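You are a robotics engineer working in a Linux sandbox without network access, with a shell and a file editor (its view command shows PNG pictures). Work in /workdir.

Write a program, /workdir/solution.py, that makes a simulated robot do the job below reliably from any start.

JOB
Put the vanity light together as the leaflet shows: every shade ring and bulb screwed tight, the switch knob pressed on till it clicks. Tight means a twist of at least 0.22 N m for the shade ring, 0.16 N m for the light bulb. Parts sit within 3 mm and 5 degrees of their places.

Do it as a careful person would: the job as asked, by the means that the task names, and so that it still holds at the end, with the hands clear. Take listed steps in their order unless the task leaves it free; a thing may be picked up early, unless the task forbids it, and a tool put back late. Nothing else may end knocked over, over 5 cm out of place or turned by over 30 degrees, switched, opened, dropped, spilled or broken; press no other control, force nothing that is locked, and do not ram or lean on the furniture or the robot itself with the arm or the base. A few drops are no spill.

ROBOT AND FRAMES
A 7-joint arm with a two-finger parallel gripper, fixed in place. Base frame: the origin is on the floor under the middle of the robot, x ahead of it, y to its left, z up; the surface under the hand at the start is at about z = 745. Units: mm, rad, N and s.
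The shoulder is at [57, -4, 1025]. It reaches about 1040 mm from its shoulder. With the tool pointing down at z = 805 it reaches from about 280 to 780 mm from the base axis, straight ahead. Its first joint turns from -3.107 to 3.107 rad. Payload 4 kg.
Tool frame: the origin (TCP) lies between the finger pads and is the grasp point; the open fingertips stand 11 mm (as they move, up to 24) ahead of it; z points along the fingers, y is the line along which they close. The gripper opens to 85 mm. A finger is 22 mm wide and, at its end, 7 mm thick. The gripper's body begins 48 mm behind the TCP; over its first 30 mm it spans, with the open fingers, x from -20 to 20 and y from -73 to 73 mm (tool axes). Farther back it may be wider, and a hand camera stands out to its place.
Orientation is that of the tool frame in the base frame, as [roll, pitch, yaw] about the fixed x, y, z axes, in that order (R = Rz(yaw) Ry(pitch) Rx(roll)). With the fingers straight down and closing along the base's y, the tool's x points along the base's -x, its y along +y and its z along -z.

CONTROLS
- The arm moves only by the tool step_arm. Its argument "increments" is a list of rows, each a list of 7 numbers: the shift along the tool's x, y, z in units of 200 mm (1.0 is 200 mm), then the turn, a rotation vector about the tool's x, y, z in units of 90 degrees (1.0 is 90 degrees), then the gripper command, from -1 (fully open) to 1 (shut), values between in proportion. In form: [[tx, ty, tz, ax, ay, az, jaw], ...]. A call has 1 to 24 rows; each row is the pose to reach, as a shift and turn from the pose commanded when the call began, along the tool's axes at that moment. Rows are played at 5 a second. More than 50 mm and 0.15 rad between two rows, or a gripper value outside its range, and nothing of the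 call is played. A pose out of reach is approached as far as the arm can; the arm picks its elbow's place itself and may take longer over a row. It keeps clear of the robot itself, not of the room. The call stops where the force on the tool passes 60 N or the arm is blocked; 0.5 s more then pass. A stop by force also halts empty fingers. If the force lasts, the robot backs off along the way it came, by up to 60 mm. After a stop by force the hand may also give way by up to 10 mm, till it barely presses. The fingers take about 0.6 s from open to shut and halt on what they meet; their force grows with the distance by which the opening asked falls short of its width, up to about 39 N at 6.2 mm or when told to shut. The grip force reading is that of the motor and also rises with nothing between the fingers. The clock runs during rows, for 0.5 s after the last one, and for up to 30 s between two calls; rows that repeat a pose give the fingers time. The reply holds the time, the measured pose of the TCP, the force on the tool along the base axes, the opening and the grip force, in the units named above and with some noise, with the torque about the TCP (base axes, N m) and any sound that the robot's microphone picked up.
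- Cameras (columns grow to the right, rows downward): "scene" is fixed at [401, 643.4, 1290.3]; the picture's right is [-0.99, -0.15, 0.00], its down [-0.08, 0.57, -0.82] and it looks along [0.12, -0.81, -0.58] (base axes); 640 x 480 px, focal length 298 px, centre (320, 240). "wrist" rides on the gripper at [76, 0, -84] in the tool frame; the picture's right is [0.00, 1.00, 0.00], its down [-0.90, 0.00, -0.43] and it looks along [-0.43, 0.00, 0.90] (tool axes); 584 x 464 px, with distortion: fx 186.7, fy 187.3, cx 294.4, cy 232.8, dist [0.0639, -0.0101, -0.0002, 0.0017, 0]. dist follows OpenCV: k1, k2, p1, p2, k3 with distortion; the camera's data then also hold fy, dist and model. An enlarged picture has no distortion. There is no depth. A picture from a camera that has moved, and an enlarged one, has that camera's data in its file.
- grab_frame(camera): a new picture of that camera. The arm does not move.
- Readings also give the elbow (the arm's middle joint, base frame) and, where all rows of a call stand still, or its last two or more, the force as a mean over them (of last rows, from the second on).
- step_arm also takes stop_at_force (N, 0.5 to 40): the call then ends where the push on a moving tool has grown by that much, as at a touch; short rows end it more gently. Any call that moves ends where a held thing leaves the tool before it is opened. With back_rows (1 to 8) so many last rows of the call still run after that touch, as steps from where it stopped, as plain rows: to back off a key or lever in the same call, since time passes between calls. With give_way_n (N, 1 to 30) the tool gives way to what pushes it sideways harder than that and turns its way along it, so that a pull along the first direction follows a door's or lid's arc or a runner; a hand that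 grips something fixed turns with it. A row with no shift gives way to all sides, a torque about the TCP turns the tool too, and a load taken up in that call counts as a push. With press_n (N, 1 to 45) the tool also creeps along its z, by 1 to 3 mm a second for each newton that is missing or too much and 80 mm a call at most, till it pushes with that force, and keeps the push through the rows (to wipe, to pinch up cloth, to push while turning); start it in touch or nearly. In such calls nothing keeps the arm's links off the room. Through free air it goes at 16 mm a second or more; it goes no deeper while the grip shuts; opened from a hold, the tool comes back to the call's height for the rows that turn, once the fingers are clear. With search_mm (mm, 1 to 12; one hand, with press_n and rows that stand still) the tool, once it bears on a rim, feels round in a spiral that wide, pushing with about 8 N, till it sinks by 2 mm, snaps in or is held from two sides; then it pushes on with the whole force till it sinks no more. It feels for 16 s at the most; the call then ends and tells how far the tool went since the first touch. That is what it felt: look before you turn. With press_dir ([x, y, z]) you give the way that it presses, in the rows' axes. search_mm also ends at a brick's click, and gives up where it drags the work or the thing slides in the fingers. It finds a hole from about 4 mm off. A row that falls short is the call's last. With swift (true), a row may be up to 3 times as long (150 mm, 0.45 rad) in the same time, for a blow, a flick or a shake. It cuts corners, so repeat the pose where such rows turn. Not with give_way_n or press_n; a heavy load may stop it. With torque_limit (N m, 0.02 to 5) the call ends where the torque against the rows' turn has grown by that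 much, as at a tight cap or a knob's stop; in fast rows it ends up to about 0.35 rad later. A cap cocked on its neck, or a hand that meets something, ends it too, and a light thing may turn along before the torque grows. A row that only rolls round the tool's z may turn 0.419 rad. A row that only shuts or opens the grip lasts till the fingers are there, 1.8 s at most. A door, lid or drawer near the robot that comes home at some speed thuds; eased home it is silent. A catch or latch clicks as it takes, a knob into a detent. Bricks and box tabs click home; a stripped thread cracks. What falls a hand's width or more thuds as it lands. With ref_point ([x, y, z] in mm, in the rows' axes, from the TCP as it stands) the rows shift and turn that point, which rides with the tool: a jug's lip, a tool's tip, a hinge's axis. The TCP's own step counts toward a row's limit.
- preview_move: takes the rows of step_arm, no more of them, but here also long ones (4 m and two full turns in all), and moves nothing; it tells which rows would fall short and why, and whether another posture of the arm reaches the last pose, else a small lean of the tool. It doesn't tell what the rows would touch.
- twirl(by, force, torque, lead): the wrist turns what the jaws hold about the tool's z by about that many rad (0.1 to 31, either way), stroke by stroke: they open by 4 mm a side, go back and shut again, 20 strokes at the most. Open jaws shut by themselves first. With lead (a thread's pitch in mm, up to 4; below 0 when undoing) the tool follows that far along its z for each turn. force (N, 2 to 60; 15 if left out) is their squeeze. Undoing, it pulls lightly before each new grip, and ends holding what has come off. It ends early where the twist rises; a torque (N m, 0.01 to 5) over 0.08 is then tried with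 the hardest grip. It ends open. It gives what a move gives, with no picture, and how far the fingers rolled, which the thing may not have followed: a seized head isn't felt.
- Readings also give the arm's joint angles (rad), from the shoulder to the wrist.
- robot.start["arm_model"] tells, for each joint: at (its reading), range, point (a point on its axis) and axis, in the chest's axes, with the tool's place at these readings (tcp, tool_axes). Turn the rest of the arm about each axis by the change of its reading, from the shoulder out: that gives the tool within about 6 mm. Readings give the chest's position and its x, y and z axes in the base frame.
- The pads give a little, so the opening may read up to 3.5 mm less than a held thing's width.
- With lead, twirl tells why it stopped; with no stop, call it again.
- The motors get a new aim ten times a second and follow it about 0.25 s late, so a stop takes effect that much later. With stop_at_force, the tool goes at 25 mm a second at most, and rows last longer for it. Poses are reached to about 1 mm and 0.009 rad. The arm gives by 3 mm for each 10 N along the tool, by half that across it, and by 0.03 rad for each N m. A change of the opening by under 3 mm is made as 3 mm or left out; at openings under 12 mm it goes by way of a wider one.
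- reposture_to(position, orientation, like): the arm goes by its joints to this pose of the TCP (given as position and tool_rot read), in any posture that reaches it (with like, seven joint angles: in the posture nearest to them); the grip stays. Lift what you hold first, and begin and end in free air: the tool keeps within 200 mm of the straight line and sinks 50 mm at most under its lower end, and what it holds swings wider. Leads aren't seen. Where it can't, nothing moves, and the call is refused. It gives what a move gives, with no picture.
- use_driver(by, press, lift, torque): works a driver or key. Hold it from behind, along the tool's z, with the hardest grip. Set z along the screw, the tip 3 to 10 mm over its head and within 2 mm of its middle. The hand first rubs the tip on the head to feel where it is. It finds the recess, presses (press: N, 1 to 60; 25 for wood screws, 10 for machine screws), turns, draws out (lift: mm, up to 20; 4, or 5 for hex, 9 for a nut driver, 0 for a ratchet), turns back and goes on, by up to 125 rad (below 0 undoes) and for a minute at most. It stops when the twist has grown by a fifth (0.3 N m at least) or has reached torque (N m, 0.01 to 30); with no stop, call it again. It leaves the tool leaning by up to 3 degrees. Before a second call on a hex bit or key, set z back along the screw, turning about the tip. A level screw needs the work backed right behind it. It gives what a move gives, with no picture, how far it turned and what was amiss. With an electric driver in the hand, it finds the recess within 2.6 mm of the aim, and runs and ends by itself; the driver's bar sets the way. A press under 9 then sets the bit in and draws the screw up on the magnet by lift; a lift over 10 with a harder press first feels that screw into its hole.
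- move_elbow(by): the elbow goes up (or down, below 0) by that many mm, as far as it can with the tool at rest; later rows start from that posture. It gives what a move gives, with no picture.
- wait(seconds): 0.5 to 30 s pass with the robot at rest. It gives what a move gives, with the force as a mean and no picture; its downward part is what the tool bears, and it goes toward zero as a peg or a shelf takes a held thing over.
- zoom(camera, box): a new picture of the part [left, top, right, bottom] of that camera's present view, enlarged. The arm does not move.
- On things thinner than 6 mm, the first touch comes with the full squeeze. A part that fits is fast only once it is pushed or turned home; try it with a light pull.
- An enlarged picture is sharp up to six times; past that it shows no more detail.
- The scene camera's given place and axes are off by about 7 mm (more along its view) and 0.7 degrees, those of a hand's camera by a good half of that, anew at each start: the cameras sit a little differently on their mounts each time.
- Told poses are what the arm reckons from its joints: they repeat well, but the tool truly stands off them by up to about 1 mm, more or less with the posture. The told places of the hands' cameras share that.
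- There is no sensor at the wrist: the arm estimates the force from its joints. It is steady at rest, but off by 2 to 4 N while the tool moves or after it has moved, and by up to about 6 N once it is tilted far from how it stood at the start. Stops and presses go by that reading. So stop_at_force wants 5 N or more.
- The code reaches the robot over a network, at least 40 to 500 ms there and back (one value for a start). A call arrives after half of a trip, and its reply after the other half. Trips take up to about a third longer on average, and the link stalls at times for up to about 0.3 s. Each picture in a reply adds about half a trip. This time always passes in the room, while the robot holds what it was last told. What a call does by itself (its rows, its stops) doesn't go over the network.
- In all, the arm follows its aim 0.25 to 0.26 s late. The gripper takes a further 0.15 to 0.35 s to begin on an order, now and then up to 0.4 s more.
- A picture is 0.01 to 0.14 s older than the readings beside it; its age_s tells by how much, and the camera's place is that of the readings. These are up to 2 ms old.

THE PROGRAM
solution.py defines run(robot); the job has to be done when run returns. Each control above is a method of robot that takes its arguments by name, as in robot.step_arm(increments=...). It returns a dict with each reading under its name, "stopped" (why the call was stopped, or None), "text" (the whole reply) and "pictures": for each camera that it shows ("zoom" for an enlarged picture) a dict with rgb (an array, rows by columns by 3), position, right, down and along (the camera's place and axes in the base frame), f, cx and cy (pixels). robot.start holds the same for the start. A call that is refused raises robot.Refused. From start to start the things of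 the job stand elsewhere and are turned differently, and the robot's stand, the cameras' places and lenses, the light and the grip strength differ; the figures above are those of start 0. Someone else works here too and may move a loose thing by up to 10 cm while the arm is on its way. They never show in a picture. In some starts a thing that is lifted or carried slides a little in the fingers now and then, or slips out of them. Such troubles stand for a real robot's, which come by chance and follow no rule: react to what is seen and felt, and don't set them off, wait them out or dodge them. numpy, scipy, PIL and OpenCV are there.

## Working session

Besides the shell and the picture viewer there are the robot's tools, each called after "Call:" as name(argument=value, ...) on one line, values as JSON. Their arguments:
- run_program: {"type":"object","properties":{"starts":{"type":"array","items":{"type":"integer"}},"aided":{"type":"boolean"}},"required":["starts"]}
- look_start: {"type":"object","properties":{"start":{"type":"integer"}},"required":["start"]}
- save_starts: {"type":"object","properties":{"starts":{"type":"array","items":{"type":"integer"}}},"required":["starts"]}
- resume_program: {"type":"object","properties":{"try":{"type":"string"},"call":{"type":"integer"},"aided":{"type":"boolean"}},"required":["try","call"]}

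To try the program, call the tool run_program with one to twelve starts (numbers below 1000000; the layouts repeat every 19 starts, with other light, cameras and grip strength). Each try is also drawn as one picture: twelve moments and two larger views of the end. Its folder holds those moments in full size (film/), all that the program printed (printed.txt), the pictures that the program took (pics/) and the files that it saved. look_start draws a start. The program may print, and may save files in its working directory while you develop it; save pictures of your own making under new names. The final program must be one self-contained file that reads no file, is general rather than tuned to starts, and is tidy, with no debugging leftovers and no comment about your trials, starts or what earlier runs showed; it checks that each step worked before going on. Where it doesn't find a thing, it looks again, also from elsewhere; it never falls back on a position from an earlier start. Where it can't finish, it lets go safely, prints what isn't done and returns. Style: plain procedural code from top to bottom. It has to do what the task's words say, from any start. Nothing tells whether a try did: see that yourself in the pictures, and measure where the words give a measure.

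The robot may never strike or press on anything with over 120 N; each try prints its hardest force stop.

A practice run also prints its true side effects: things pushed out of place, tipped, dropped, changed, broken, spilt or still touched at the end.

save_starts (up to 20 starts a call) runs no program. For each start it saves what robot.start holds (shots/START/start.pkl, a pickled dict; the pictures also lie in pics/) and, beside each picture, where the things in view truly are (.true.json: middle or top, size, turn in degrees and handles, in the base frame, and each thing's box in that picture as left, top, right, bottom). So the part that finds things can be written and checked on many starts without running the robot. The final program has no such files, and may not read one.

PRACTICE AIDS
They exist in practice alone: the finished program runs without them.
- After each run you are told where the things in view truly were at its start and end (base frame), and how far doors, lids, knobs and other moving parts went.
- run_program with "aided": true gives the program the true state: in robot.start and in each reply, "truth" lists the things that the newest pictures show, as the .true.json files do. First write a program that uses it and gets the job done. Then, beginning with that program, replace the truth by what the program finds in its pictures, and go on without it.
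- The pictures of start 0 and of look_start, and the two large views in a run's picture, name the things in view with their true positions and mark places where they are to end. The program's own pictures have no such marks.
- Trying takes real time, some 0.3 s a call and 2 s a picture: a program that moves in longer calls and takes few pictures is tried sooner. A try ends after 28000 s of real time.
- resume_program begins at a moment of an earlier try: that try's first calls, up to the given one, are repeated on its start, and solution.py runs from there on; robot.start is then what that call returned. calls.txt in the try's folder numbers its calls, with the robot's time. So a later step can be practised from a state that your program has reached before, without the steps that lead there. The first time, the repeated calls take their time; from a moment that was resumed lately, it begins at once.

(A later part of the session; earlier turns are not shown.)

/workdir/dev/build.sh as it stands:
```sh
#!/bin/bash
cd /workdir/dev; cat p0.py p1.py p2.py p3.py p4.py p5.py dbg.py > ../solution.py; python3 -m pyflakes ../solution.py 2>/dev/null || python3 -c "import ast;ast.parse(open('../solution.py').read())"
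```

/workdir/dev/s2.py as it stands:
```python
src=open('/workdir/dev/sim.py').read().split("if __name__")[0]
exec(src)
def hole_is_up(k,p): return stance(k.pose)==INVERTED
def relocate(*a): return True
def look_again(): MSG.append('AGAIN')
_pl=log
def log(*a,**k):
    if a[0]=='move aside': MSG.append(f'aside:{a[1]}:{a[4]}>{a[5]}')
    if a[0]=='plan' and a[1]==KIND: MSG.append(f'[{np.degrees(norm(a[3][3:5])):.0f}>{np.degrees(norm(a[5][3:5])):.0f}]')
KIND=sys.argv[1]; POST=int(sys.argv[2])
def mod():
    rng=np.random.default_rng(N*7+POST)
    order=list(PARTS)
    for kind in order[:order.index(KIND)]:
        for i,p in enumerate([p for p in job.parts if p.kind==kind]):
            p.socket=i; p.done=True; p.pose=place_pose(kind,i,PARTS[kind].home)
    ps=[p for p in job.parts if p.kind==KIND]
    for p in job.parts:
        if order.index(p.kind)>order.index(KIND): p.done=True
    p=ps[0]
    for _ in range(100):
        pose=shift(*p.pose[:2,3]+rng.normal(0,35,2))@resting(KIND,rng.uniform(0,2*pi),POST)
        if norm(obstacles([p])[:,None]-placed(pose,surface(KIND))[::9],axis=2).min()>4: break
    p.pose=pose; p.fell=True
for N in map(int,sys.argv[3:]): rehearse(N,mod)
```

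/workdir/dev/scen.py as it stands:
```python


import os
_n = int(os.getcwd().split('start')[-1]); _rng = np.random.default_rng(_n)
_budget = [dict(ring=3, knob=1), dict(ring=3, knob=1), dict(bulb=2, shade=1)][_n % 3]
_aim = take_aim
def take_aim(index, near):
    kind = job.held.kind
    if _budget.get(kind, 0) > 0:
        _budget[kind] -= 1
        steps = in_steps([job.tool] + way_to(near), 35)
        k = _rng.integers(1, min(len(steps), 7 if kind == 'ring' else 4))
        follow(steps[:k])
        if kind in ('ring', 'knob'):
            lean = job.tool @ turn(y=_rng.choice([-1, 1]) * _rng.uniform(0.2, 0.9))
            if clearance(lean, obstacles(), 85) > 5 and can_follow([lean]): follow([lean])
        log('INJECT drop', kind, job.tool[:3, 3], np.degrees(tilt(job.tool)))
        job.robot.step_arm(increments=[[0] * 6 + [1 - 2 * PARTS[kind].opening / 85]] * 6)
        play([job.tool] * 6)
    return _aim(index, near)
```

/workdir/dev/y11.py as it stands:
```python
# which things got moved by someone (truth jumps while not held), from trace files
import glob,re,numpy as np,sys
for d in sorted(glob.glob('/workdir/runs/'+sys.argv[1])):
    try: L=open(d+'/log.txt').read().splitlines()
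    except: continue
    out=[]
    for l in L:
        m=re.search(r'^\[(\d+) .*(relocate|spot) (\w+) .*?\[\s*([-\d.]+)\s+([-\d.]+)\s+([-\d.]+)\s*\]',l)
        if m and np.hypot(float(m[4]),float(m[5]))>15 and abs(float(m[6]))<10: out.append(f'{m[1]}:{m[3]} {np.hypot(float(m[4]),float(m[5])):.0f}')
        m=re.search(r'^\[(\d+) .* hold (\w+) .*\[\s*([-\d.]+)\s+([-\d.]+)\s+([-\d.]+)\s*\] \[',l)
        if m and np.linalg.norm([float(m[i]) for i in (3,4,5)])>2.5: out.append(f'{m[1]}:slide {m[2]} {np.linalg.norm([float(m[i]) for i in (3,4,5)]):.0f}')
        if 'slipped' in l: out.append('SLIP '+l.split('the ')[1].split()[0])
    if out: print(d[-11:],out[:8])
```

View /workdir/v/a.jpg

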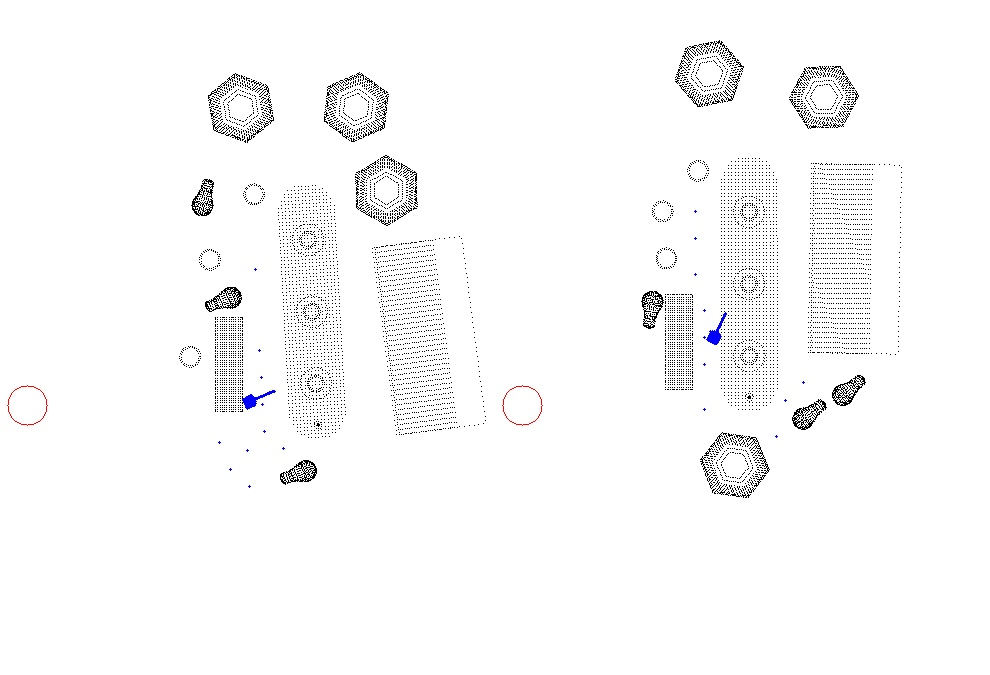

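```bash
cd /workdir && python3 - <<'EOF'
s=open('dev/scen.py').read()
s=s.replace("[dict(ring=3, knob=1), dict(ring=3, knob=1), dict(bulb=2, shade=1)][_n % 3]","[dict(ring=2, knob=1), dict(ring=5), dict(ring=2, knob=1)][_n % 3]")
s=s.replace("if kind in ('ring', 'knob'):","if kind in ('ring', 'knob') and _n % 3 != 1:")
open('dev/scen.py','w').write(s)
EOF
bash dev/build.sh; cat dev/scen.py >> solution.py; cat dev/lg.sh
```

```text
#!/bin/bash
# lg.sh RUNDIR [from] [to] : compact log
awk -v a=${2:-0} -v b=${3:-99999} '{n=substr($1,2)+0; if(n>=a&&n<=b) print}' /workdir/runs/$1/log.txt | sed 's/  */ /g; s/the force on the tool changed by as much as was asked.*None \[/touch [/; s/the twist at the wrist rose to the torque asked for/TIGHT/; s/array//g' | cut -c1-210 | uniq
```

Call:
run_program(starts=[86,87,88,89,90,91,92,93,94,95], aided=true)

```text
start 86: the program ran to its end; ended at 1225 s after 622 calls; force stops 0; side effects: none; picture: runs/025_start86/film.png
truly, at the start (base frame, mm): lamp bar middle [615.0, 220.0, 781.0], turned -90.0 degrees; glass shade middle [805.0, 596.0, 775.0], turned -16.0 degrees; glass shade middle [526.0, 645.0, 775.0], turned -76.0 degrees; glass shade middle [480.0, -184.0, 775.0], turned 85.0 degrees; shade ring middle [492.0, 387.0, 760.0], turned -53.0 degrees; light bulb middle [486.0, 159.0, 790.0], turned -96.0 degrees; shade ring middle [413.0, 307.0, 760.0], turned -100.0 degrees; light bulb middle [390.0, -3.0, 765.0], turned 49.0 degrees; shade ring middle [503.0, 284.0, 760.0], turned -148.0 degrees; light bulb middle [732.0, -90.0, 765.0], turned -28.0 degrees; switch knob middle [393.0, 61.0, 756.0], turned -143.0 degrees; bulb holder middle [477.0, 85.0, 756.0], turned -96.0 degrees
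truly, at the end (base frame, mm): lamp bar middle [614.0, 220.0, 781.0], turned -90.0 degrees; glass shade middle [615.0, 220.0, 809.0], turned -30.0 degrees; glass shade middle [616.0, 380.0, 809.0], turned -90.0 degrees; glass shade middle [614.0, 61.0, 809.0], turned 90.0 degrees; shade ring middle [615.0, 380.0, 797.0], turned -63.0 degrees; light bulb middle [486.0, 159.0, 790.0], turned -96.0 degrees; shade ring middle [526.0, 341.0, 769.0], turned -159.0 degrees; light bulb middle [390.0, -3.0, 765.0], turned 49.0 degrees; shade ring middle [614.0, 220.0, 797.0], turned 131.0 degrees; light bulb middle [732.0, -90.0, 765.0], turned -28.0 degrees; switch knob middle [614.0, -32.0, 783.0], turned -72.0 degrees
Trouble: the knob slipped out of the fingers.
Trouble: a knob is not where it was.
Trouble: the ring slipped out of the fingers.
Trouble: the ring slipped out of the fingers.
Trouble: found no way to take the ring.
Trouble: a ring is not where it was.
Trouble: found no way to take the ring.
Trouble: found no way to take the ring.
Trouble: found no way to take the ring.
Trouble: found no way to take the ring.
Trouble: found no way to take the ring.
Trouble: found no way to take the ring.
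Trouble: found no way to take the ring.
Trouble: found no way to take the ring.
Trouble: found no way to take the ring.
Trouble: found no way to take the ring.
Trouble: found no way to take the ring.
Trouble: found no way to take the ring.
Trouble: a ring is not where it was.
Not done: ring, bulb, bulb, bulb.

start 87: the program ran to its end; ended at 974 s after 463 calls; force stops 0; side effects: bar ring1 on the floor; picture: runs/025_start87/film.png
truly, at the start (base frame, mm): lamp bar middle [491.0, 378.0, 781.0], turned -45.0 degrees; glass shade middle [439.0, 751.0, 775.0], turned -175.0 degrees; glass shade middle [194.0, 643.0, 775.0], turned 152.0 degrees; glass shade middle [652.0, -13.0, 775.0], turned -62.0 degrees; shade ring middle [451.0, 107.0, 760.0], turned 133.0 degrees; light bulb middle [360.0, 196.0, 765.0], turned -102.0 degrees; shade ring middle [214.0, 360.0, 760.0], turned -63.0 degrees; light bulb middle [481.0, 193.0, 790.0], turned -40.0 degrees; shade ring middle [322.0, 316.0, 760.0], turned 41.0 degrees; light bulb middle [811.0, 163.0, 765.0], turned -97.0 degrees; switch knob middle [745.0, 272.0, 756.0], turned 60.0 degrees
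truly, at the end (base frame, mm): lamp bar middle [491.0, 378.0, 781.0], turned -45.0 degrees; glass shade middle [491.0, 378.0, 809.0], turned 135.0 degrees; glass shade middle [378.0, 492.0, 809.0], turned 135.0 degrees; glass shade middle [603.0, 265.0, 809.0], turned -45.0 degrees; shade ring middle [604.0, 265.0, 797.0], turned 152.0 degrees; light bulb middle [360.0, 196.0, 765.0], turned -102.0 degrees; light bulb middle [481.0, 193.0, 790.0], turned -40.0 degrees; light bulb middle [811.0, 163.0, 765.0], turned -97.0 degrees; switch knob middle [669.0, 200.0, 783.0], turned -50.0 degrees
Trouble: the knob slipped out of the fingers.
Trouble: the ring slipped out of the fingers.
Trouble: it found no way there; nothing moved.
Trouble: the ring slipped out of the fingers.
Trouble: it found no way there; nothing moved.
Not done: ring, ring, bulb, bulb, bulb.

start 88: the program ran to its end; ended at 1767 s after 608 calls; force stops 0; side effects: none; picture: runs/025_start88/film.png
truly, at the start (base frame, mm): lamp bar middle [565.0, 270.0, 781.0], turned -90.0 degrees; glass shade middle [732.0, 686.0, 775.0], turned 4.0 degrees; glass shade middle [477.0, 737.0, 775.0], turned 9.0 degrees; glass shade middle [534.0, -134.0, 775.0], turned -127.0 degrees; shade ring middle [451.0, 521.0, 760.0], turned 145.0 degrees; light bulb middle [347.0, 212.0, 765.0], turned -33.0 degrees; shade ring middle [372.0, 431.0, 760.0], turned 140.0 degrees; light bulb middle [410.0, 140.0, 790.0], turned -90.0 degrees; shade ring middle [381.0, 327.0, 760.0], turned 133.0 degrees; light bulb middle [788.0, 33.0, 765.0], turned 97.0 degrees; switch knob middle [472.0, 141.0, 756.0], turned 61.0 degrees; bulb holder middle [410.0, 140.0, 756.0], turned -90.0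 degrees
truly, at the end (base frame, mm): lamp bar middle [565.0, 270.0, 781.0], turned -90.0 degrees; glass shade middle [566.0, 270.0, 809.0], turned -30.0 degrees; glass shade middle [565.0, 431.0, 809.0], turned -30.0 degrees; glass shade middle [565.0, 111.0, 809.0], turned -90.0 degrees; shade ring middle [565.0, 270.0, 797.0], turned 90.0 degrees; light bulb middle [565.0, 430.0, 835.0], turned 164.0 degrees; shade ring middle [565.0, 430.0, 797.0], turned 127.0 degrees; light bulb middle [565.0, 110.0, 835.0], turned -104.0 degrees; shade ring middle [565.0, 110.0, 797.0], turned 65.0 degrees; light bulb middle [565.0, 270.0, 835.0], turned 123.0 degrees; switch knob middle [565.0, 18.0, 783.0], turned 46.0 degrees; bulb holder middle [410.0, 140.0, 756.0], turned -90.0 degrees; leaflet middle [800.0, 325.0, 878.0], turned -91.0 degrees
Trouble: the fingers did not close on the shade (gap 0.0).
Trouble: the ring slipped out of the fingers.
Trouble: the ring slipped out of the fingers.
Trouble: the ring slipped out of the fingers.
Trouble: the ring slipped out of the fingers.
Trouble: the ring slipped out of the fingers.
The vanity light is assembled.

start 89: the program ran to its end; ended at 1601 s after 613 calls; force stops 0; side effects: none; picture: runs/025_start89/film.png
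truly, at the start (base frame, mm): lamp bar middle [659.0, 120.0, 781.0], turned -90.0 degrees; glass shade middle [871.0, 478.0, 775.0], turned 9.0 degrees; glass shade middle [535.0, 527.0, 775.0], turned 59.0 degrees; glass shade middle [531.0, -299.0, 775.0], turned -103.0 degrees; shade ring middle [517.0, 173.0, 760.0], turned 93.0 degrees; light bulb middle [400.0, -91.0, 762.0], turned 177.0 degrees; shade ring middle [464.0, 248.0, 760.0], turned 10.0 degrees; light bulb middle [586.0, -167.0, 765.0], turned -62.0 degrees; shade ring middle [764.0, 52.0, 760.0], turned -175.0 degrees; light bulb middle [417.0, 36.0, 765.0], turned -154.0 degrees; switch knob middle [848.0, -151.0, 756.0], turned 29.0 degrees; bulb holder middle [510.0, -10.0, 756.0], turned -90.0 degrees
truly, at the end (base frame, mm): lamp bar middle [658.0, 119.0, 781.0], turned -90.0 degrees; glass shade middle [659.0, 119.0, 809.0], turned -30.0 degrees; glass shade middle [660.0, 279.0, 809.0], turned 30.0 degrees; glass shade middle [658.0, -41.0, 809.0], turned 150.0 degrees; shade ring middle [658.0, -41.0, 797.0], turned 68.0 degrees; light bulb middle [659.0, 279.0, 835.0], turned 146.0 degrees; shade ring middle [659.0, 279.0, 797.0], turned -3.0 degrees; light bulb middle [658.0, -41.0, 835.0], turned -81.0 degrees; shade ring middle [658.0, 119.0, 797.0], turned -152.0 degrees; light bulb middle [658.0, 119.0, 835.0], turned -110.0 degrees; switch knob middle [658.0, -133.0, 783.0], turned -126.0 degrees; bulb holder middle [510.0, -10.0, 756.0], turned -90.0 degrees
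Trouble: the knob slipped out of the fingers.
Trouble: the knob stands the other way up.
Trouble: the fingers did not close on the shade (gap 0.0).
Trouble: the ring slipped out of the fingers.
Trouble: the ring slipped out of the fingers.
The vanity light is assembled.

start 90: the program ran to its end; ended at 2079 s after 946 calls; force stops 0; side effects: none; picture: runs/025_start90/film.png
truly, at the start (base frame, mm): lamp bar middle [615.0, 220.0, 781.0], turned -90.0 degrees; glass shade middle [643.0, 672.0, 775.0], turned -86.0 degrees; glass shade middle [449.0, 617.0, 775.0], turned 82.0 degrees; glass shade middle [461.0, -156.0, 775.0], turned 177.0 degrees; shade ring middle [492.0, 389.0, 760.0], turned -25.0 degrees; light bulb middle [740.0, 185.0, 765.0], turned 65.0 degrees; shade ring middle [413.0, 410.0, 760.0], turned -149.0 degrees; light bulb middle [433.0, 192.0, 790.0], turned -105.0 degrees; shade ring middle [472.0, -23.0, 760.0], turned 51.0 degrees; light bulb middle [685.0, -106.0, 765.0], turned 126.0 degrees; switch knob middle [671.0, -189.0, 756.0], turned -118.0 degrees; bulb holder middle [433.0, 192.0, 756.0], turned -105.0 degrees
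truly, at the end (base frame, mm): lamp bar middle [615.0, 220.0, 781.0], turned -90.0 degrees; glass shade middle [615.0, 219.0, 809.0], turned -150.0 degrees; glass shade middle [616.0, 381.0, 809.0], turned 30.0 degrees; glass shade middle [616.0, 59.0, 809.0], turned -151.0 degrees; shade ring middle [615.0, 380.0, 797.0], turned -27.0 degrees; light bulb middle [615.0, 60.0, 835.0], turned -86.0 degrees; shade ring middle [615.0, 220.0, 797.0], turned -68.0 degrees; light bulb middle [615.0, 220.0, 835.0], turned -104.0 degrees; shade ring middle [615.0, 60.0, 797.0], turned -136.0 degrees; light bulb middle [615.0, 380.0, 835.0], turned 109.0 degrees; switch knob middle [614.0, -32.0, 783.0], turned -97.0 degrees; bulb holder middle [433.0, 192.0, 756.0], turned -105.0 degrees
Trouble: the knob slipped out of the fingers.
Trouble: the ring slipped out of the fingers.
Trouble: the ring slipped out of the fingers.
Trouble: the ring slipped out of the fingers.
Trouble: the ring meets no thread, so it is upside down.
Trouble: the ring slipped out of the fingers.
Trouble: the ring meets no thread, so it is upside down.
Trouble: it found no way there; nothing moved.
Trouble: the arm did not get where it should (None).
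Trouble: the arm did not get where it should (None).
Trouble: the arm did not get where it should (None).
The vanity light is assembled.

start 91: the program ran to its end; ended at 1496 s after 720 calls; force stops 0; side effects: bar ring0 on the floor; picture: runs/025_start91/film.png
truly, at the start (base frame, mm): lamp bar middle [615.0, 170.0, 781.0], turned -90.0 degrees; glass shade middle [726.0, 642.0, 775.0], turned 143.0 degrees; glass shade middle [470.0, 454.0, 775.0], turned -82.0 degrees; glass shade middle [419.0, -167.0, 775.0], turned -92.0 degrees; shade ring middle [484.0, 262.0, 760.0], turned 47.0 degrees; light bulb middle [713.0, 185.0, 765.0], turned 161.0 degrees; shade ring middle [384.0, 115.0, 760.0], turned -56.0 degrees; light bulb middle [728.0, -149.0, 765.0], turned 173.0 degrees; shade ring middle [387.0, -3.0, 760.0], turned -120.0 degrees; light bulb middle [489.0, 3.0, 790.0], turned -91.0 degrees; switch knob middle [624.0, -178.0, 756.0], turned -171.0 degrees; bulb holder middle [489.0, 78.0, 756.0], turned -91.0 degrees
truly, at the end (base frame, mm): lamp bar middle [615.0, 170.0, 781.0], turned -90.0 degrees; glass shade middle [614.0, 171.0, 809.0], turned 90.0 degrees; glass shade middle [616.0, 329.0, 809.0], turned -90.0 degrees; glass shade middle [615.0, 11.0, 809.0], turned -90.0 degrees; shade ring middle [91.0, 277.0, 20.0], turned 106.0 degrees; light bulb middle [750.0, 98.0, 765.0], turned 55.0 degrees; shade ring middle [615.0, 170.0, 797.0], turned -19.0 degrees; light bulb middle [728.0, -149.0, 765.0], turned 173.0 degrees; shade ring middle [439.0, -4.0, 771.0], turned -107.0 degrees; light bulb middle [532.0, 31.0, 778.0], turned -26.0 degrees; switch knob middle [615.0, -82.0, 783.0], turned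 172.0 degrees
Trouble: the fingers did not close on the knob (gap 0.0).
Trouble: the ring slipped out of the fingers.
Trouble: the ring slipped out of the fingers.
Trouble: the ring slipped out of the fingers.
Trouble: the ring slipped out of the fingers.
Trouble: the ring slipped out of the fingers.
Not done: ring, ring, bulb, bulb, bulb.

start 92: the program ran to its end; ended at 1167 s after 605 calls; force stops 0; side effects: bar ring1 on the floor; bar ring2 on the floor; picture: runs/025_start92/film.png
truly, at the start (base frame, mm): lamp bar middle [565.0, 170.0, 781.0], turned -90.0 degrees; glass shade middle [794.0, 601.0, 775.0], turned 29.0 degrees; glass shade middle [527.0, 597.0, 775.0], turned -103.0 degrees; glass shade middle [375.0, -191.0, 775.0], turned 58.0 degrees; shade ring middle [418.0, 432.0, 760.0], turned 89.0 degrees; light bulb middle [357.0, 27.0, 765.0], turned 35.0 degrees; shade ring middle [433.0, 240.0, 760.0], turned -5.0 degrees; light bulb middle [690.0, 145.0, 765.0], turned -12.0 degrees; shade ring middle [405.0, 360.0, 760.0], turned 82.0 degrees; light bulb middle [776.0, -50.0, 765.0], turned -41.0 degrees; switch knob middle [672.0, -273.0, 756.0], turned 101.0 degrees; bulb holder middle [410.0, 40.0, 756.0], turned -90.0 degrees; leaflet middle [825.0, 266.0, 878.0], turned -93.0 degrees
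truly, at the end (base frame, mm): 
Trouble: the fingers did not close on the knob (gap 0.0).
Trouble: the knob slipped out of the fingers.
Trouble: the knob stands the other way up.
Trouble: the ring slipped out of the fingers.
Trouble: the ring slipped out of the fingers.
Not done: ring, ring, bulb, bulb, bulb.

start 93: the program ran to its end; ended at 1507 s after 778 calls; force stops 0; side effects: bar ring0 on the floor; picture: runs/025_start93/film.png
truly, at the start (base frame, mm): lamp bar middle [657.0, 129.0, 781.0], turned -85.0 degrees; glass shade middle [809.0, 507.0, 775.0], turned -2.0 degrees; glass shade middle [566.0, 571.0, 775.0], turned 79.0 degrees; glass shade middle [442.0, -251.0, 775.0], turned 153.0 degrees; shade ring middle [428.0, 419.0, 760.0], turned 148.0 degrees; light bulb middle [384.0, -46.0, 765.0], turned -18.0 degrees; shade ring middle [511.0, 419.0, 760.0], turned -109.0 degrees; light bulb middle [341.0, 80.0, 762.0], turned -149.0 degrees; shade ring middle [518.0, 173.0, 760.0], turned 30.0 degrees; light bulb middle [435.0, 315.0, 765.0], turned -176.0 degrees; switch knob middle [630.0, -287.0, 756.0], turned 28.0 degrees; bulb holder middle [460.0, -10.0, 756.0], turned -90.0 degrees
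truly, at the end (base frame, mm): lamp bar middle [652.0, 130.0, 781.0], turned -86.0 degrees; glass shade middle [653.0, 130.0, 809.0], turned -25.0 degrees; glass shade middle [641.0, 290.0, 809.0], turned 35.0 degrees; glass shade middle [664.0, -30.0, 809.0], turned 154.0 degrees; shade ring middle [446.0, -184.0, 29.0], turned -66.0 degrees; light bulb middle [384.0, -46.0, 765.0], turned -18.0 degrees; shade ring middle [641.0, 289.0, 797.0], turned -141.0 degrees; light bulb middle [341.0, 80.0, 762.0], turned -149.0 degrees; shade ring middle [652.0, 130.0, 797.0], turned 68.0 degrees; light bulb middle [440.0, 305.0, 765.0], turned -175.0 degrees; switch knob middle [671.0, -121.0, 783.0], turned 162.0 degrees
Trouble: the knob slipped out of the fingers.
Trouble: the knob did not stay on the lamp.
Trouble: the ring slipped out of the fingers.
Trouble: the arm did not get where it should (None).
Trouble: the ring slipped out of the fingers.
Trouble: the ring meets no thread, so it is upside down.
Not done: ring, bulb, bulb, bulb.

start 94: the program ran to its end; ended at 1553 s after 637 calls; force stops 0; side effects: bar ring2 on the floor; picture: runs/025_start94/film.png
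truly, at the start (base frame, mm): lamp bar middle [565.0, 220.0, 781.0], turned -90.0 degrees; glass shade middle [672.0, 627.0, 775.0], turned 179.0 degrees; glass shade middle [447.0, 665.0, 775.0], turned 159.0 degrees; glass shade middle [384.0, -137.0, 775.0], turned 144.0 degrees; shade ring middle [393.0, 380.0, 760.0], turned 139.0 degrees; light bulb middle [677.0, -86.0, 765.0], turned -144.0 degrees; shade ring middle [351.0, 496.0, 760.0], turned 83.0 degrees; light bulb middle [430.0, 93.0, 765.0], turned -59.0 degrees; shade ring middle [433.0, 276.0, 760.0], turned 154.0 degrees; light bulb middle [700.0, -201.0, 765.0], turned -143.0 degrees; switch knob middle [619.0, -171.0, 756.0], turned 179.0 degrees; bulb holder middle [377.0, 101.0, 756.0], turned -88.0 degrees
truly, at the end (base frame, mm): lamp bar middle [565.0, 220.0, 781.0], turned -90.0 degrees; glass shade middle [565.0, 219.0, 809.0], turned 150.0 degrees; glass shade middle [564.0, 380.0, 809.0], turned 150.0 degrees; glass shade middle [565.0, 61.0, 809.0], turned 150.0 degrees; shade ring middle [565.0, 220.0, 797.0], turned 126.0 degrees; light bulb middle [677.0, -86.0, 765.0], turned -144.0 degrees; shade ring middle [564.0, 380.0, 797.0], turned 63.0 degrees; light bulb middle [582.0, -154.0, 765.0], turned -17.0 degrees; shade ring middle [-791.0, 519.0, 29.0], turned 178.0 degrees; light bulb middle [700.0, -201.0, 765.0], turned -143.0 degrees; switch knob middle [565.0, -32.0, 783.0], turned -166.0 degrees
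Trouble: the ring slipped out of the fingers.
Trouble: the ring slipped out of the fingers.
Trouble: the ring slipped out of the fingers.
Trouble: the ring slipped out of the fingers.
Trouble: the ring slipped out of the fingers.
Trouble: the ring slipped out of the fingers.
Not done: ring, bulb, bulb, bulb.

start 95: the program ran to its end; ended at 2164 s after 811 calls; force stops 0; side effects: none; picture: runs/025_start95/film.png
truly, at the start (base frame, mm): lamp bar middle [659.0, -98.0, 781.0], turned -85.0 degrees; glass shade middle [840.0, 290.0, 775.0], turned -97.0 degrees; glass shade middle [473.0, 276.0, 775.0], turned -100.0 degrees; glass shade middle [432.0, -459.0, 775.0], turned -116.0 degrees; shade ring middle [508.0, 99.0, 760.0], turned 117.0 degrees; light bulb middle [408.0, -48.0, 765.0], turned 119.0 degrees; shade ring middle [714.0, 250.0, 760.0], turned 103.0 degrees; light bulb middle [400.0, -259.0, 765.0], turned -26.0 degrees; shade ring middle [510.0, -28.0, 760.0], turned 11.0 degrees; light bulb middle [589.0, -509.0, 765.0], turned -137.0 degrees; switch knob middle [654.0, -454.0, 756.0], turned -162.0 degrees; bulb holder middle [460.0, -210.0, 756.0], turned -90.0 degrees
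truly, at the end (base frame, mm): lamp bar middle [658.0, -98.0, 781.0], turned -85.0 degrees; glass shade middle [659.0, -98.0, 809.0], turned -84.0 degrees; glass shade middle [644.0, 60.0, 809.0], turned -145.0 degrees; glass shade middle [673.0, -257.0, 809.0], turned -85.0 degrees; shade ring middle [658.0, -98.0, 797.0], turned 89.0 degrees; light bulb middle [644.0, 61.0, 835.0], turned 68.0 degrees; shade ring middle [644.0, 61.0, 797.0], turned 81.0 degrees; light bulb middle [658.0, -98.0, 835.0], turned 111.0 degrees; shade ring middle [673.0, -258.0, 797.0], turned -12.0 degrees; light bulb middle [673.0, -258.0, 835.0], turned -153.0 degrees; switch knob middle [681.0, -349.0, 783.0], turned -155.0 degrees; bulb holder middle [460.0, -210.0, 756.0], turned -90.0 degrees; leaflet middle [911.0, -43.0, 878.0], turned -86.0 degrees
Trouble: the knob slipped out of the fingers.
Trouble: the knob stands the other way up.
Trouble: the knob stands the other way up.
Trouble: the ring slipped out of the fingers.
Trouble: the fingers did not close on the ring (gap 0.0).
Trouble: the ring slipped out of the fingers.
Trouble: the ring slipped out of the fingers.
Trouble: the ring meets no thread, so it is upside down.
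Trouble: a ring is not where it was.
Trouble: the arm did not get where it should (None).
Trouble: the arm did not get where it should (None).
The vanity light is assembled.
```

```bash
cd /workdir && python3 dev/y11.py "025*" | cut -c1-200 | head -70; grep -h -A3 "INJECT drop ring" runs/025_start9[14]/log.txt runs/025_start88/log.txt | grep -v candidate | cut -c1-170 | head -60
```

```text
025_start86 ['SLIP knob', 'SLIP ring', 'SLIP ring']
025_start87 ['SLIP knob', 'SLIP ring', 'SLIP ring']
025_start88 ['140:shade 97', 'SLIP ring', 'SLIP ring', 'SLIP ring', 'SLIP ring', 'SLIP ring']
025_start89 ['SLIP knob', '250:shade 70', '294:slide shade 12', 'SLIP ring', 'SLIP ring']
025_start90 ['SLIP knob', '133:slide shade 4', '192:slide shade 4', 'SLIP ring', 'SLIP ring', 'SLIP ring', 'SLIP ring', '645:ring 18']
025_start91 ['69:knob 84', 'SLIP ring', 'SLIP ring', 'SLIP ring', 'SLIP ring', 'SLIP ring']
025_start92 ['70:knob 84', 'SLIP knob', 'SLIP ring', 'SLIP ring']
025_start93 ['SLIP knob', '372:slide shade 5', 'SLIP ring', 'SLIP ring', '506:slide ring 3']
025_start94 ['185:slide shade 4', 'SLIP ring', 'SLIP ring', 'SLIP ring', 'SLIP ring', 'SLIP ring', 'SLIP ring']
025_start95 ['SLIP knob', 'SLIP ring', 'SLIP ring', '391:ring 89', 'SLIP ring']
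[237 418s] INJECT drop ring [527.7 285.  904.8] 0.32
[238 420s]   >> step_arm None thud [527.7, 284.9, 904.8] [0.6, 1.6, 0.7] 58.0
[239 423s] PRINT Trouble: the ring slipped out of the fingers.
[239 423s] attempt:1687 / next_step:1677 / bring:1525 / put_on:1398 / take_aim:1797 / play:336 q [0.586, 0.681, 0.07, 1.342, -0.042, 1.121, -0.15]
--
[315 566s] INJECT drop ring [388.1  -4.  872.2] 0.45
[317 571s] PRINT Trouble: the ring slipped out of the fingers.
[317 571s] attempt:1687 / next_step:1677 / bring:1525 / put_on:1398 / take_aim:1797 / play:336 q [0.475, 0.342, 0.614, 2.166, -0.291, 0.709, -0.059]
--
[344 611s] INJECT drop ring [383.9 114.8 904.1] 0.15
[345 613s]   >> step_arm None thud [383.8, 114.8, 904.0] [2.0, 0.1, -1.6] 58.8
[346 616s] PRINT Trouble: the ring slipped out of the fingers.
[346 616s] attempt:1687 / next_step:1677 / bring:1525 / put_on:1398 / take_aim:1797 / play:336 q [0.478, 0.278, 0.173, 2.054, -0.061, 0.817, 0.251]
--
[369 649s] INJECT drop ring [445.3  -2.  904.8] 0.12
[371 654s] PRINT Trouble: the ring slipped out of the fingers.
[371 654s] attempt:1687 / next_step:1677 / bring:1525 / put_on:1398 / take_aim:1797 / play:336 q [0.168, 0.358, 0.23, 1.929, -0.103, 0.867, 0.593]
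--
[521 963s] INJECT drop ring [494.8 249.1 838.3] 0.31
[523 967s] PRINT Trouble: the ring slipped out of the fingers.
[523 967s] attempt:1687 / next_step:1677 / bring:1525 / put_on:1398 / take_aim:1797 / play:336 q [0.148, 0.777, -0.628, 1.593, -2.604, -0.951, 2.126]
[549 1017s] track [0, 1, 2]
--
[213 440s] INJECT drop ring [432.7 275.8 837.7] 0.41
[215 445s] PRINT Trouble: the ring slipped out of the fingers.
[215 445s] attempt:1687 / next_step:1677 / bring:1525 / put_on:1398 / take_aim:1797 / play:336 q [0.496, 0.621, -0.208, 1.749, 0.171, 0.782, -0.372]
--
[242 494s] INJECT drop ring [392.5 379.9 871.9] 0.09
[243 497s]   >> step_arm None thud [392.4, 379.9, 871.6] [0.0, -0.8, -0.6] 58.0
[244 499s] PRINT Trouble: the ring slipped out of the fingers.
[244 499s] attempt:1687 / next_step:1677 / bring:1525 / put_on:1398 / take_aim:1797 / play:336 q [0.611, 0.674, -0.389, 1.546, 0.288, 0.979, 0.003]
--
[271 550s] INJECT drop ring [407.3 476.7 904. ] 0.24
[272 552s]   >> step_arm None thud [407.2, 476.7, 903.8] [-0.2, 0.0, -0.7] 57.5
[273 555s] PRINT Trouble: the ring slipped out of the fingers.
[273 555s] attempt:1687 / next_step:1677 / bring:1525 / put_on:1398 / take_aim:1797 / play:336 q [0.911, 0.782, -0.054, 1.148, 0.037, 1.213, 0.047]
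--
[296 598s] INJECT drop ring [477.2 261.1 903.8] 0.34
[297 600s]   >> step_arm None thud [477.1, 261.2, 904.9] [-0.6, -0.9, 0.6] 58.4
[298 603s] PRINT Trouble: the ring slipped out of the fingers.
[298 603s] attempt:1687 / next_step:1677 / bring:1525 / put_on:1398 / take_aim:1797 / play:336 q [0.613, 0.564, 0.084, 1.562, -0.047, 1.018, -0.056]
--
[369 760s] INJECT drop ring [385.4 385.9 871.2] 0.43
[370 762s]   >> step_arm None thud [385.3, 385.7, 870.9] [-0.3, -0.9, -1.5] 58.4
[371 765s] PRINT Trouble: the ring slipped out of the fingers.
[371 765s] attempt:1687 / next_step:1677 / bring:1525 / put_on:1398 / take_aim:1797 / play:336 q [0.77, 0.644, -0.152, 1.553, 0.103, 0.955, -0.576]
--
[211 410s] INJECT drop ring [411.5 323.7 905.5] 0.03
[212 412s]   >> step_arm None thud [411.4, 323.6, 904.5] [1.7, 0.0, 0.2] 57.6
[213 415s] PRINT Trouble: the ring slipped out of the fingers.
[213 415s] attempt:1687 / next_step:1677 / bring:1525 / put_on:1398 / take_aim:1797 / play:336 q [0.616, 0.548, -0.192, 1.609, 0.119, 0.995, -0.356]
--
[236 456s] INJECT drop ring [450.6 520.8 871.8] 0.03
[237 458s]   >> step_arm None thud [450.6, 520.6, 871.7] [1.3, 0.7, -1.1] 58.0
[238 461s] PRINT Trouble: the ring slipped out of the fingers.
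[238 461s] attempt:1687 / next_step:1677 / bring:1525 / put_on:1398 / take_aim:1797 / play:336 q [0.787, 1.005, -0.393, 0.852, 0.339, 1.335, 0.663]
--
[261 506s] INJECT drop ring [466.  439.5 904.5] 0.15
[262 509s]   >> step_arm None thud [465.8, 439.5, 904.4] [-0.3, -1.1, -0.1] 58.4
[263 512s] PRINT Trouble: the ring slipped out of the fingers.
```

```bash
cd /workdir && for r in 87 90 93 95; do echo == $r; grep -B4 -A2 -E "did not get where|found no way there" runs/025_start$r/log.txt | grep -v -E "candidate|confirm" | sed 's/  */ /g' | cut -c1-260; done
```

```text
== 87
[258 475s] PRINT Trouble: the ring slipped out of the fingers.
[258 475s] attempt:1687 / next_step:1677 / bring:1525 / put_on:1398 / take_aim:1797 / play:336 q [1.009, 0.826, -0.302, 1.248, 0.197, 1.632, -0.091]
[265 484s] PRINT Trouble: it found no way there; nothing moved.
[265 484s] attempt:1687 / next_step:1674 / retrieve:1652 / look_again:1229 / survey:1115 / reposture:421 / f:1755 / call:67 / _answer:53 q [0.801, 0.201, -0.342, 1.651, 0.068, 1.299, -0.066]
[289 517s] track [0, 1, 2]
--
[457 951s] stock [('knob', array([669., 200.])), ('shade', array([603., 265.])), ('shade', array([378., 492.])), ('shade', array([491., 378.])), ('ring', None), ('ring', array([604., 265.])), ('ring', None), ('bulb', array([481., 193.])), ('bulb', array([794.,
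[459 972s] PRINT Trouble: it found no way there; nothing moved.
[459 972s] attempt:1687 / next_step:1674 / retrieve:1652 / look_again:1229 / survey:1115 / reposture:421 / f:1755 / call:67 / _answer:53 q [0.935, 0.564, -1.011, 1.058, 0.478, 1.735, -0.354]
[461 974s] PRINT Not done: ring, ring, bulb, bulb, bulb.
== 90
[837 1797s] preview: row 4, 5, 6, 7, 8 (row 4: joint 7 at its end (1 is at the shoulder); short by 70.0 mm and 0.262 rad; another posture of the arm reaches the last pose)
[838 1797s] preview: row 4, 5, 6, 7, 8 (row 4: joint 7 at its end (1 is at the shoulder); short by 49.0 mm and 0.105 rad; another posture of the arm reaches the last pose)
[839 1797s] preview: row 5, 6, 7, 8 (row 5: joint 6, 7 at its end (1 is at the shoulder); short by 31.0 mm and 0.14 rad; another posture of the arm reaches the last pose)
[840 1797s] preview: row 5, 6, 7, 8 (row 5: joint 6, 7 at its end (1 is at the shoulder); short by 11.0 mm and 0.035 rad; another posture of the arm reaches the last pose)
[842 1805s] PRINT Trouble: it found no way there; nothing moved.
[842 1805s] attempt:1687 / next_step:1677 / bring:1525 / put_on:1398 / take_aim:1798 / take_aim:1366 / viewpoint:1091 / unwind:955 / reposture:421 / f:1755 / call:67 / _answer:53 q [0.126, 0.487, 0.475, 1.26, -0.215, 1.445, -1.824]
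[845 1813s] >> step_arm stopped in row 16: the force on the tool changed by as much as was ask None [703.6, -98.5, 770.8] [0.3, -1.7, 2.7] 46.1
--
[867 1836s] plan bulb pick [ -0.15 650.99 772.89 -0.19 0.21 -2.46] place [ 0.61 671.62 866.13 -1.05 -0.12 1.85] hold [15. 59. -8.] 5.0
[872 1845s] PRINT Trouble: the arm did not get where it should (None).
[872 1845s] attempt:1687 / next_step:1677 / bring:1523 / pick_up:1300 / follow:349 q [-0.038, 1.388, 0.661, 0.044, -0.468, 1.96, -2.501]
[874 1848s] PRINT Trouble: the arm did not get where it should (None).
[874 1848s] attempt:1687 / get_hand_free:1661 / withdraw:1383 / follow:349 q [-0.042, 1.388, 0.661, 0.028, -0.468, 1.97, -2.505]
[876 1850s] PRINT Trouble: the arm did not get where it should (None).
[876 1850s] attempt:1687 / get_hand_free:1661 / withdraw:1383 / follow:349 q [-0.038, 1.381, 0.661, 0.03, -0.468, 1.974, -2.506]
[880 1858s] track [0, 1, 2]
== 93
[402 610s] INJECT drop ring [428.7 420. 871.3] 29.11
[403 612s] >> step_arm None thud, thud [428.8, 419.9, 871.4] [-0.8, 1.5, 0.0] 57.5
[404 615s] PRINT Trouble: the ring slipped out of the fingers.
[404 615s] attempt:1687 / next_step:1677 / bring:1525 / put_on:1398 / take_aim:1797 / play:336 q [0.876, 1.211, -0.122, 0.466, 0.202, 1.967, 0.178]
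[407 620s] PRINT Trouble: the arm did not get where it should (None).
[407 620s] attempt:1687 / get_hand_free:1661 / withdraw:1383 / follow:349 q [0.941, 1.176, 0.188, 0.403, -0.051, 2.04, 0.26]
[434 653s] track [0, 1, 2]
== 95
[614 1488s] >> step_arm stopped in row 13: the force on the tool changed by as much as was ask None [671.0, -261.8, 868.0] [-1.8, 0.8, -1.3] 46.4
[614 1488s] put on bulb [ 0.29 -0.12 0.33]
[617 1492s] preview: row 5, 6 (row 5: joint 4, 6 at its end (1 is at the shoulder); short by 2.0 mm and 1.745 rad; another posture of the arm reaches the last pose)
[618 1492s] preview: row 5, 6 (row 5: joint 4 at its end (1 is at the shoulder); short by 2.0 mm and 1.571 rad; another posture of the arm reaches the last pose)
[621 1503s] PRINT Trouble: the arm did not get where it should (None).
[621 1503s] attempt:1687 / next_step:1672 / finish:1617 / inspect:1548 / viewpoint:1094 / follow:349 q [-0.822, 0.674, -0.489, 1.339, -3.067, -1.176, -3.058]
[622 1503s] preview: row 4, 5, 6, 7 (row 4: joint 5, 7 at its end (1 is at the shoulder); short by 14.0 mm and 3.124 rad; another posture of the arm reaches the last pose)
--
[628 1507s] inspect bulb 0.94 [-0.04 0.45 11.63] [ 0.04 0.04 -0.03] | true-est [ 0.2 0.2 -0.7] tilt 0 est 0
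[634 1578s] twirl 12.22 None [ 0.11 -0.24 -5.02] 67.2
[635 1631s] twirl 6.34 the twist at the wrist rose to the torque asked for [-0.29 0.16 -7.82] 67.2
[636 1643s] twirl 0.0 the twist at the wrist rose to the torque asked for [-0.59 0.26 -7.32] 67.2
[642 1657s] PRINT Trouble: the arm did not get where it should (None).
[642 1657s] attempt:1687 / next_step:1672 / finish:1634 / inspect:1548 / viewpoint:1094 / follow:349 q [-0.646, 1.344, -1.789, 0.593, -1.52, -1.88, 3.061]
[645 1658s] inspect bulb 0.97 [-0.06 0.67 1.65] [0.05 0.05 3.13] | true-est [-0. 0.2 -1.7] tilt 0 est 0
```

```bash
cd /workdir && bash dev/lg.sh 025_start93 400 640 | grep -v -E "candidate|preview|attempt:|confirm (bulb|holder)|track|  bar| bar " | cut -c1-190 | head -70
```

```text
[402 610s] INJECT drop ring [428.7 420. 871.3] 29.11
[403 612s] >> step_arm None thud, thud [428.8, 419.9, 871.4] [-0.8, 1.5, 0.0] 57.5
[404 615s] PRINT Trouble: the ring slipped out of the fingers.
[407 620s] PRINT Trouble: the arm did not get where it should (None).
[434 653s] confirm ring 0.82 [-0.04 -0.56 0.17] | true-est [ 0. -0.6 -0.1] tilt 0 est 0
[434 653s] confirm ring 0.85 [-0.06 0.17 -0.6 ] | true-est [-0.3 -0.5 0.5] tilt 0 est 0
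[434 653s] stock [('knob', ([ 671., -121.])), ('shade', ([641., 290.])), ('shade', ([664., -29.])), ('shade', ([653., 130.])), ('ring', None), ('ring', ([511., 420.])), ('ring', ([518., 174.
[458 705s] confirm ring 0.85 [-0.18 -0.14 -0.19] | true-est [ 0.2 -0.4 0.1] tilt 0 est 0
[458 705s] confirm ring 0.9 [ 0.03 -0.19 0.08] | true-est [-0.4 -0.3 0.4] tilt 0 est 0
[458 705s] stock [('knob', ([ 671., -121.])), ('shade', ([641., 290.])), ('shade', ([664., -30.])), ('shade', ([653., 130.])), ('ring', None), ('ring', ([511., 419.])), ('ring', ([518., 173.
[463 732s] bring ring [(0.3, ([511., 419.]), 0), (0.3, ([518., 173.]), 1)]
[466 735s] confirm ring 0.9 [0.02 0.63 0.36] | true-est [-0.4 -1. 0.1] tilt 0 est 0
[466 735s] confirm ring 0.9 [-0.01 0. -0.06] | true-est [-0.4 -1. 0.1] tilt 0 est 0
[469 738s] plan ring pick [ 0.36 490.32 779.36 -0. -0. 0.17] place [ 0.22 607.09 825.47 -0. 0. 0.38] hold [0. 0. 0.] 19.5
[471 741s] confirm ring 0.95 [0.22 0.07 0.13] | true-est [-0.6 -1. 0. ] tilt 0 est 0
[480 757s] INJECT drop ring [586.4 156.8 904.8] 13.81
[482 762s] PRINT Trouble: the ring slipped out of the fingers.
[487 769s] relocate ring [-138. -37.92 -117.72] | true-est [-0.1 -0.1 0.8] tilt 90 est 90
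[490 771s] bring ring [(0.3, ([511., 419.]), 0), (inf, ([452., 121.]), 1)]
[493 776s] confirm ring 0.88 [0.34 0.45 0.04] | true-est [-0.1 -0.9 0. ] tilt 0 est 0
[493 776s] confirm ring 0.88 [ 0.01 0. -0. ] | true-est [-0.2 -0.9 0. ] tilt 0 est 0
[496 778s] plan ring pick [ 0.75 616.37 779.46 0. 0. -0.36] place [ 0.46 649.81 825.47 -0. 0. -0.39] hold [0. 0. 0.] 19.5
[498 781s] confirm ring 0.93 [-0.19 0.01 0.04] | true-est [ 0. -0.9 0. ] tilt 0 est 0
[506 797s] hold ring 0.84 [ 0.46 -0.51 3.2 ] [-0.2 -0. -0. ] | true-est [-1.1 -1.1 -0.5] tilt 0 est 0
[507 797s] place ring [-0.1 0.09 0. ] -0.11
[511 805s] >> step_arm stopped in row 20: the force on the tool changed by as much as was ask None [641.0, 289.8, 829.1] [-2.1, 1.3, 0.2] 47.2
[511 805s] put on ring [ 0.02 -0. 0.82]
[516 810s] inspect ring 0.94 [-0.1 -0.07 9.99] [ 0.33 0.06 -0. ]
[522 883s] twirl 14.0 None [-0.89 -0.38 -5.07] 70.5
[523 923s] twirl 4.59 TIGHT [-0.19 -0.78 -7.67] 70.5
[524 935s] twirl 0.0 TIGHT [-0.39 -0.58 -7.57] 70.5
[529 940s] inspect ring 0.79 [0.07 0.15 0.75] [0.85 0.04 0. ]
[532 944s] bring ring [(inf, ([452., 121.]), 1)]
[535 947s] confirm ring 0.76 [0.34 0.21 0.04] | true-est [-0.4 -0.4 0.8] tilt 90 est 90
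[535 947s] confirm ring 0.75 [-0.01 0.04 -0. ] | true-est [-0.4 -0.4 0.8] tilt 90 est 90
[538 949s] plan ring pick [ 0.31 412.22 784.62 -0.25 0.08 -0.33] place [ 0.39 464.32 785.17 0. 0. 0.7 ] hold [ 0. 90. 0.] 17.0
[540 952s] confirm ring 0.86 [ 0.02 0.39 -0.06] | true-est [-0.5 -0.8 0.9] tilt 90 est 90
[545 965s] move aside ring [452.46 121.79 768.14] [488.71 178.24 768.17] 1 1
[548 972s] >> step_arm stopped in row 15: the force on the tool changed by as much as was ask None [488.7, 178.2, 786.5] [-1.0, 0.3, 0.0] 47.5
[553 980s] bring ring [(inf, ([490., 178.]), 1)]
[556 983s] confirm ring 0.47 [ 0.9 -1.49 -0.79] | true-est [-10.5 4.3 0.8] tilt 90 est 90
[556 983s] relocate ring [-9.61 3.95 -0.77] | true-est [-0. -1.1 0.8] tilt 90 est 90
[556 983s] confirm ring 0.86 [-0. 0. -0.01] | true-est [-0. -1.1 0.8] tilt 90 est 90
[559 986s] plan ring pick [ 0.39 448.17 779.91 0.37 -0.44 -2.43] place [ 0.41 454.16 772.6 -0.51 -0.86 -0.54] hold [ 0. -57. 0.] 17.24
[562 993s] confirm ring 0.82 [0.23 0.6 0.08] | true-est [-0.2 -1.7 0.8] tilt 90 est 90
[567 1006s] move aside ring [480.23 182.73 768.24] [488.71 178.16 759.97] 1 0
[571 1017s] >> step_arm stopped in row 15: the force on the tool changed by as much as was ask None [477.3, 179.3, 771.7] [0.3, 0.0, -0.7] 47.5
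[578 1030s] bring ring [(0.3, ([489., 177.]), 1)]
[583 1036s] confirm ring 0.8 [-0.66 0.47 1.03] | true-est [0.8 0.2 0.1] tilt 180 est 0
[583 1036s] confirm ring 0.79 [-0. 0. 0.] | true-est [0.8 0.2 0.1] tilt 180 est 0
[586 1038s] plan ring pick [ 0.39 463.67 779.45 0. 0. -0.53] place [ 0.22 606.23 825.47 -0. 0. -0.66] hold [0. 0. 0.] 19.5
[588 1041s] confirm ring 0.81 [ 0.56 -0.26 -0.06] | true-est [0.3 0.5 0.1] tilt 180 est 0
[596 1058s] hold ring 0.92 [ 0.96 -0.1 -1.6 ] [-0.25 0.01 0. ] | true-est [-1.4 -0.2 -2.2] tilt 180 est 0
[597 1058s] place ring [0.22 0.07 0. ] 0.06
[601 1065s] put on ring [ 0.66 -0.06 -6.58]
[602 1067s] PRINT Trouble: the ring meets no thread, so it is upside down.
[605 1074s] >> step_arm stopped in row 15: the force on the tool changed by as much as was ask None [489.9, 176.7, 779.3] [-1.3, 0.1, 1.5] 47.5
[612 1084s] bring ring [(inf, ([490., 177.]), 1)]
[617 1091s] confirm ring 0.81 [-1.58 0.15 -1.37] | true-est [ 0.2 -0. -0. ] tilt 180 est 0
[617 1091s] confirm ring 0.8 [-0. -0.01 -0. ] | true-est [ 0.2 -0. -0. ] tilt 180 est 0
[620 1093s] plan ring pick [ 0.38 453.83 772.64 0.51 -0.86 0.53] place [ 0.42 471.37 779.51 -0.55 0.31 0.6 ] hold [158. -0. -86.] 17.24
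[622 1099s] confirm ring 0.8 [0.07 0.03 0.05] | true-est [ 0.1 -0.1 -0.1] tilt 180 est 0
[627 1112s] move aside ring [488.91 177.06 760.07] [488.02 177.88 768.17] 2 1
[631 1122s] >> step_arm stopped in row 16: the force on the tool changed by as much as was ask None [491.0, 190.7, 780.5] [-1.2, 1.6, -0.5] 48.1
[638 1134s] bring ring [(inf, ([488., 178.]), 1)]
```

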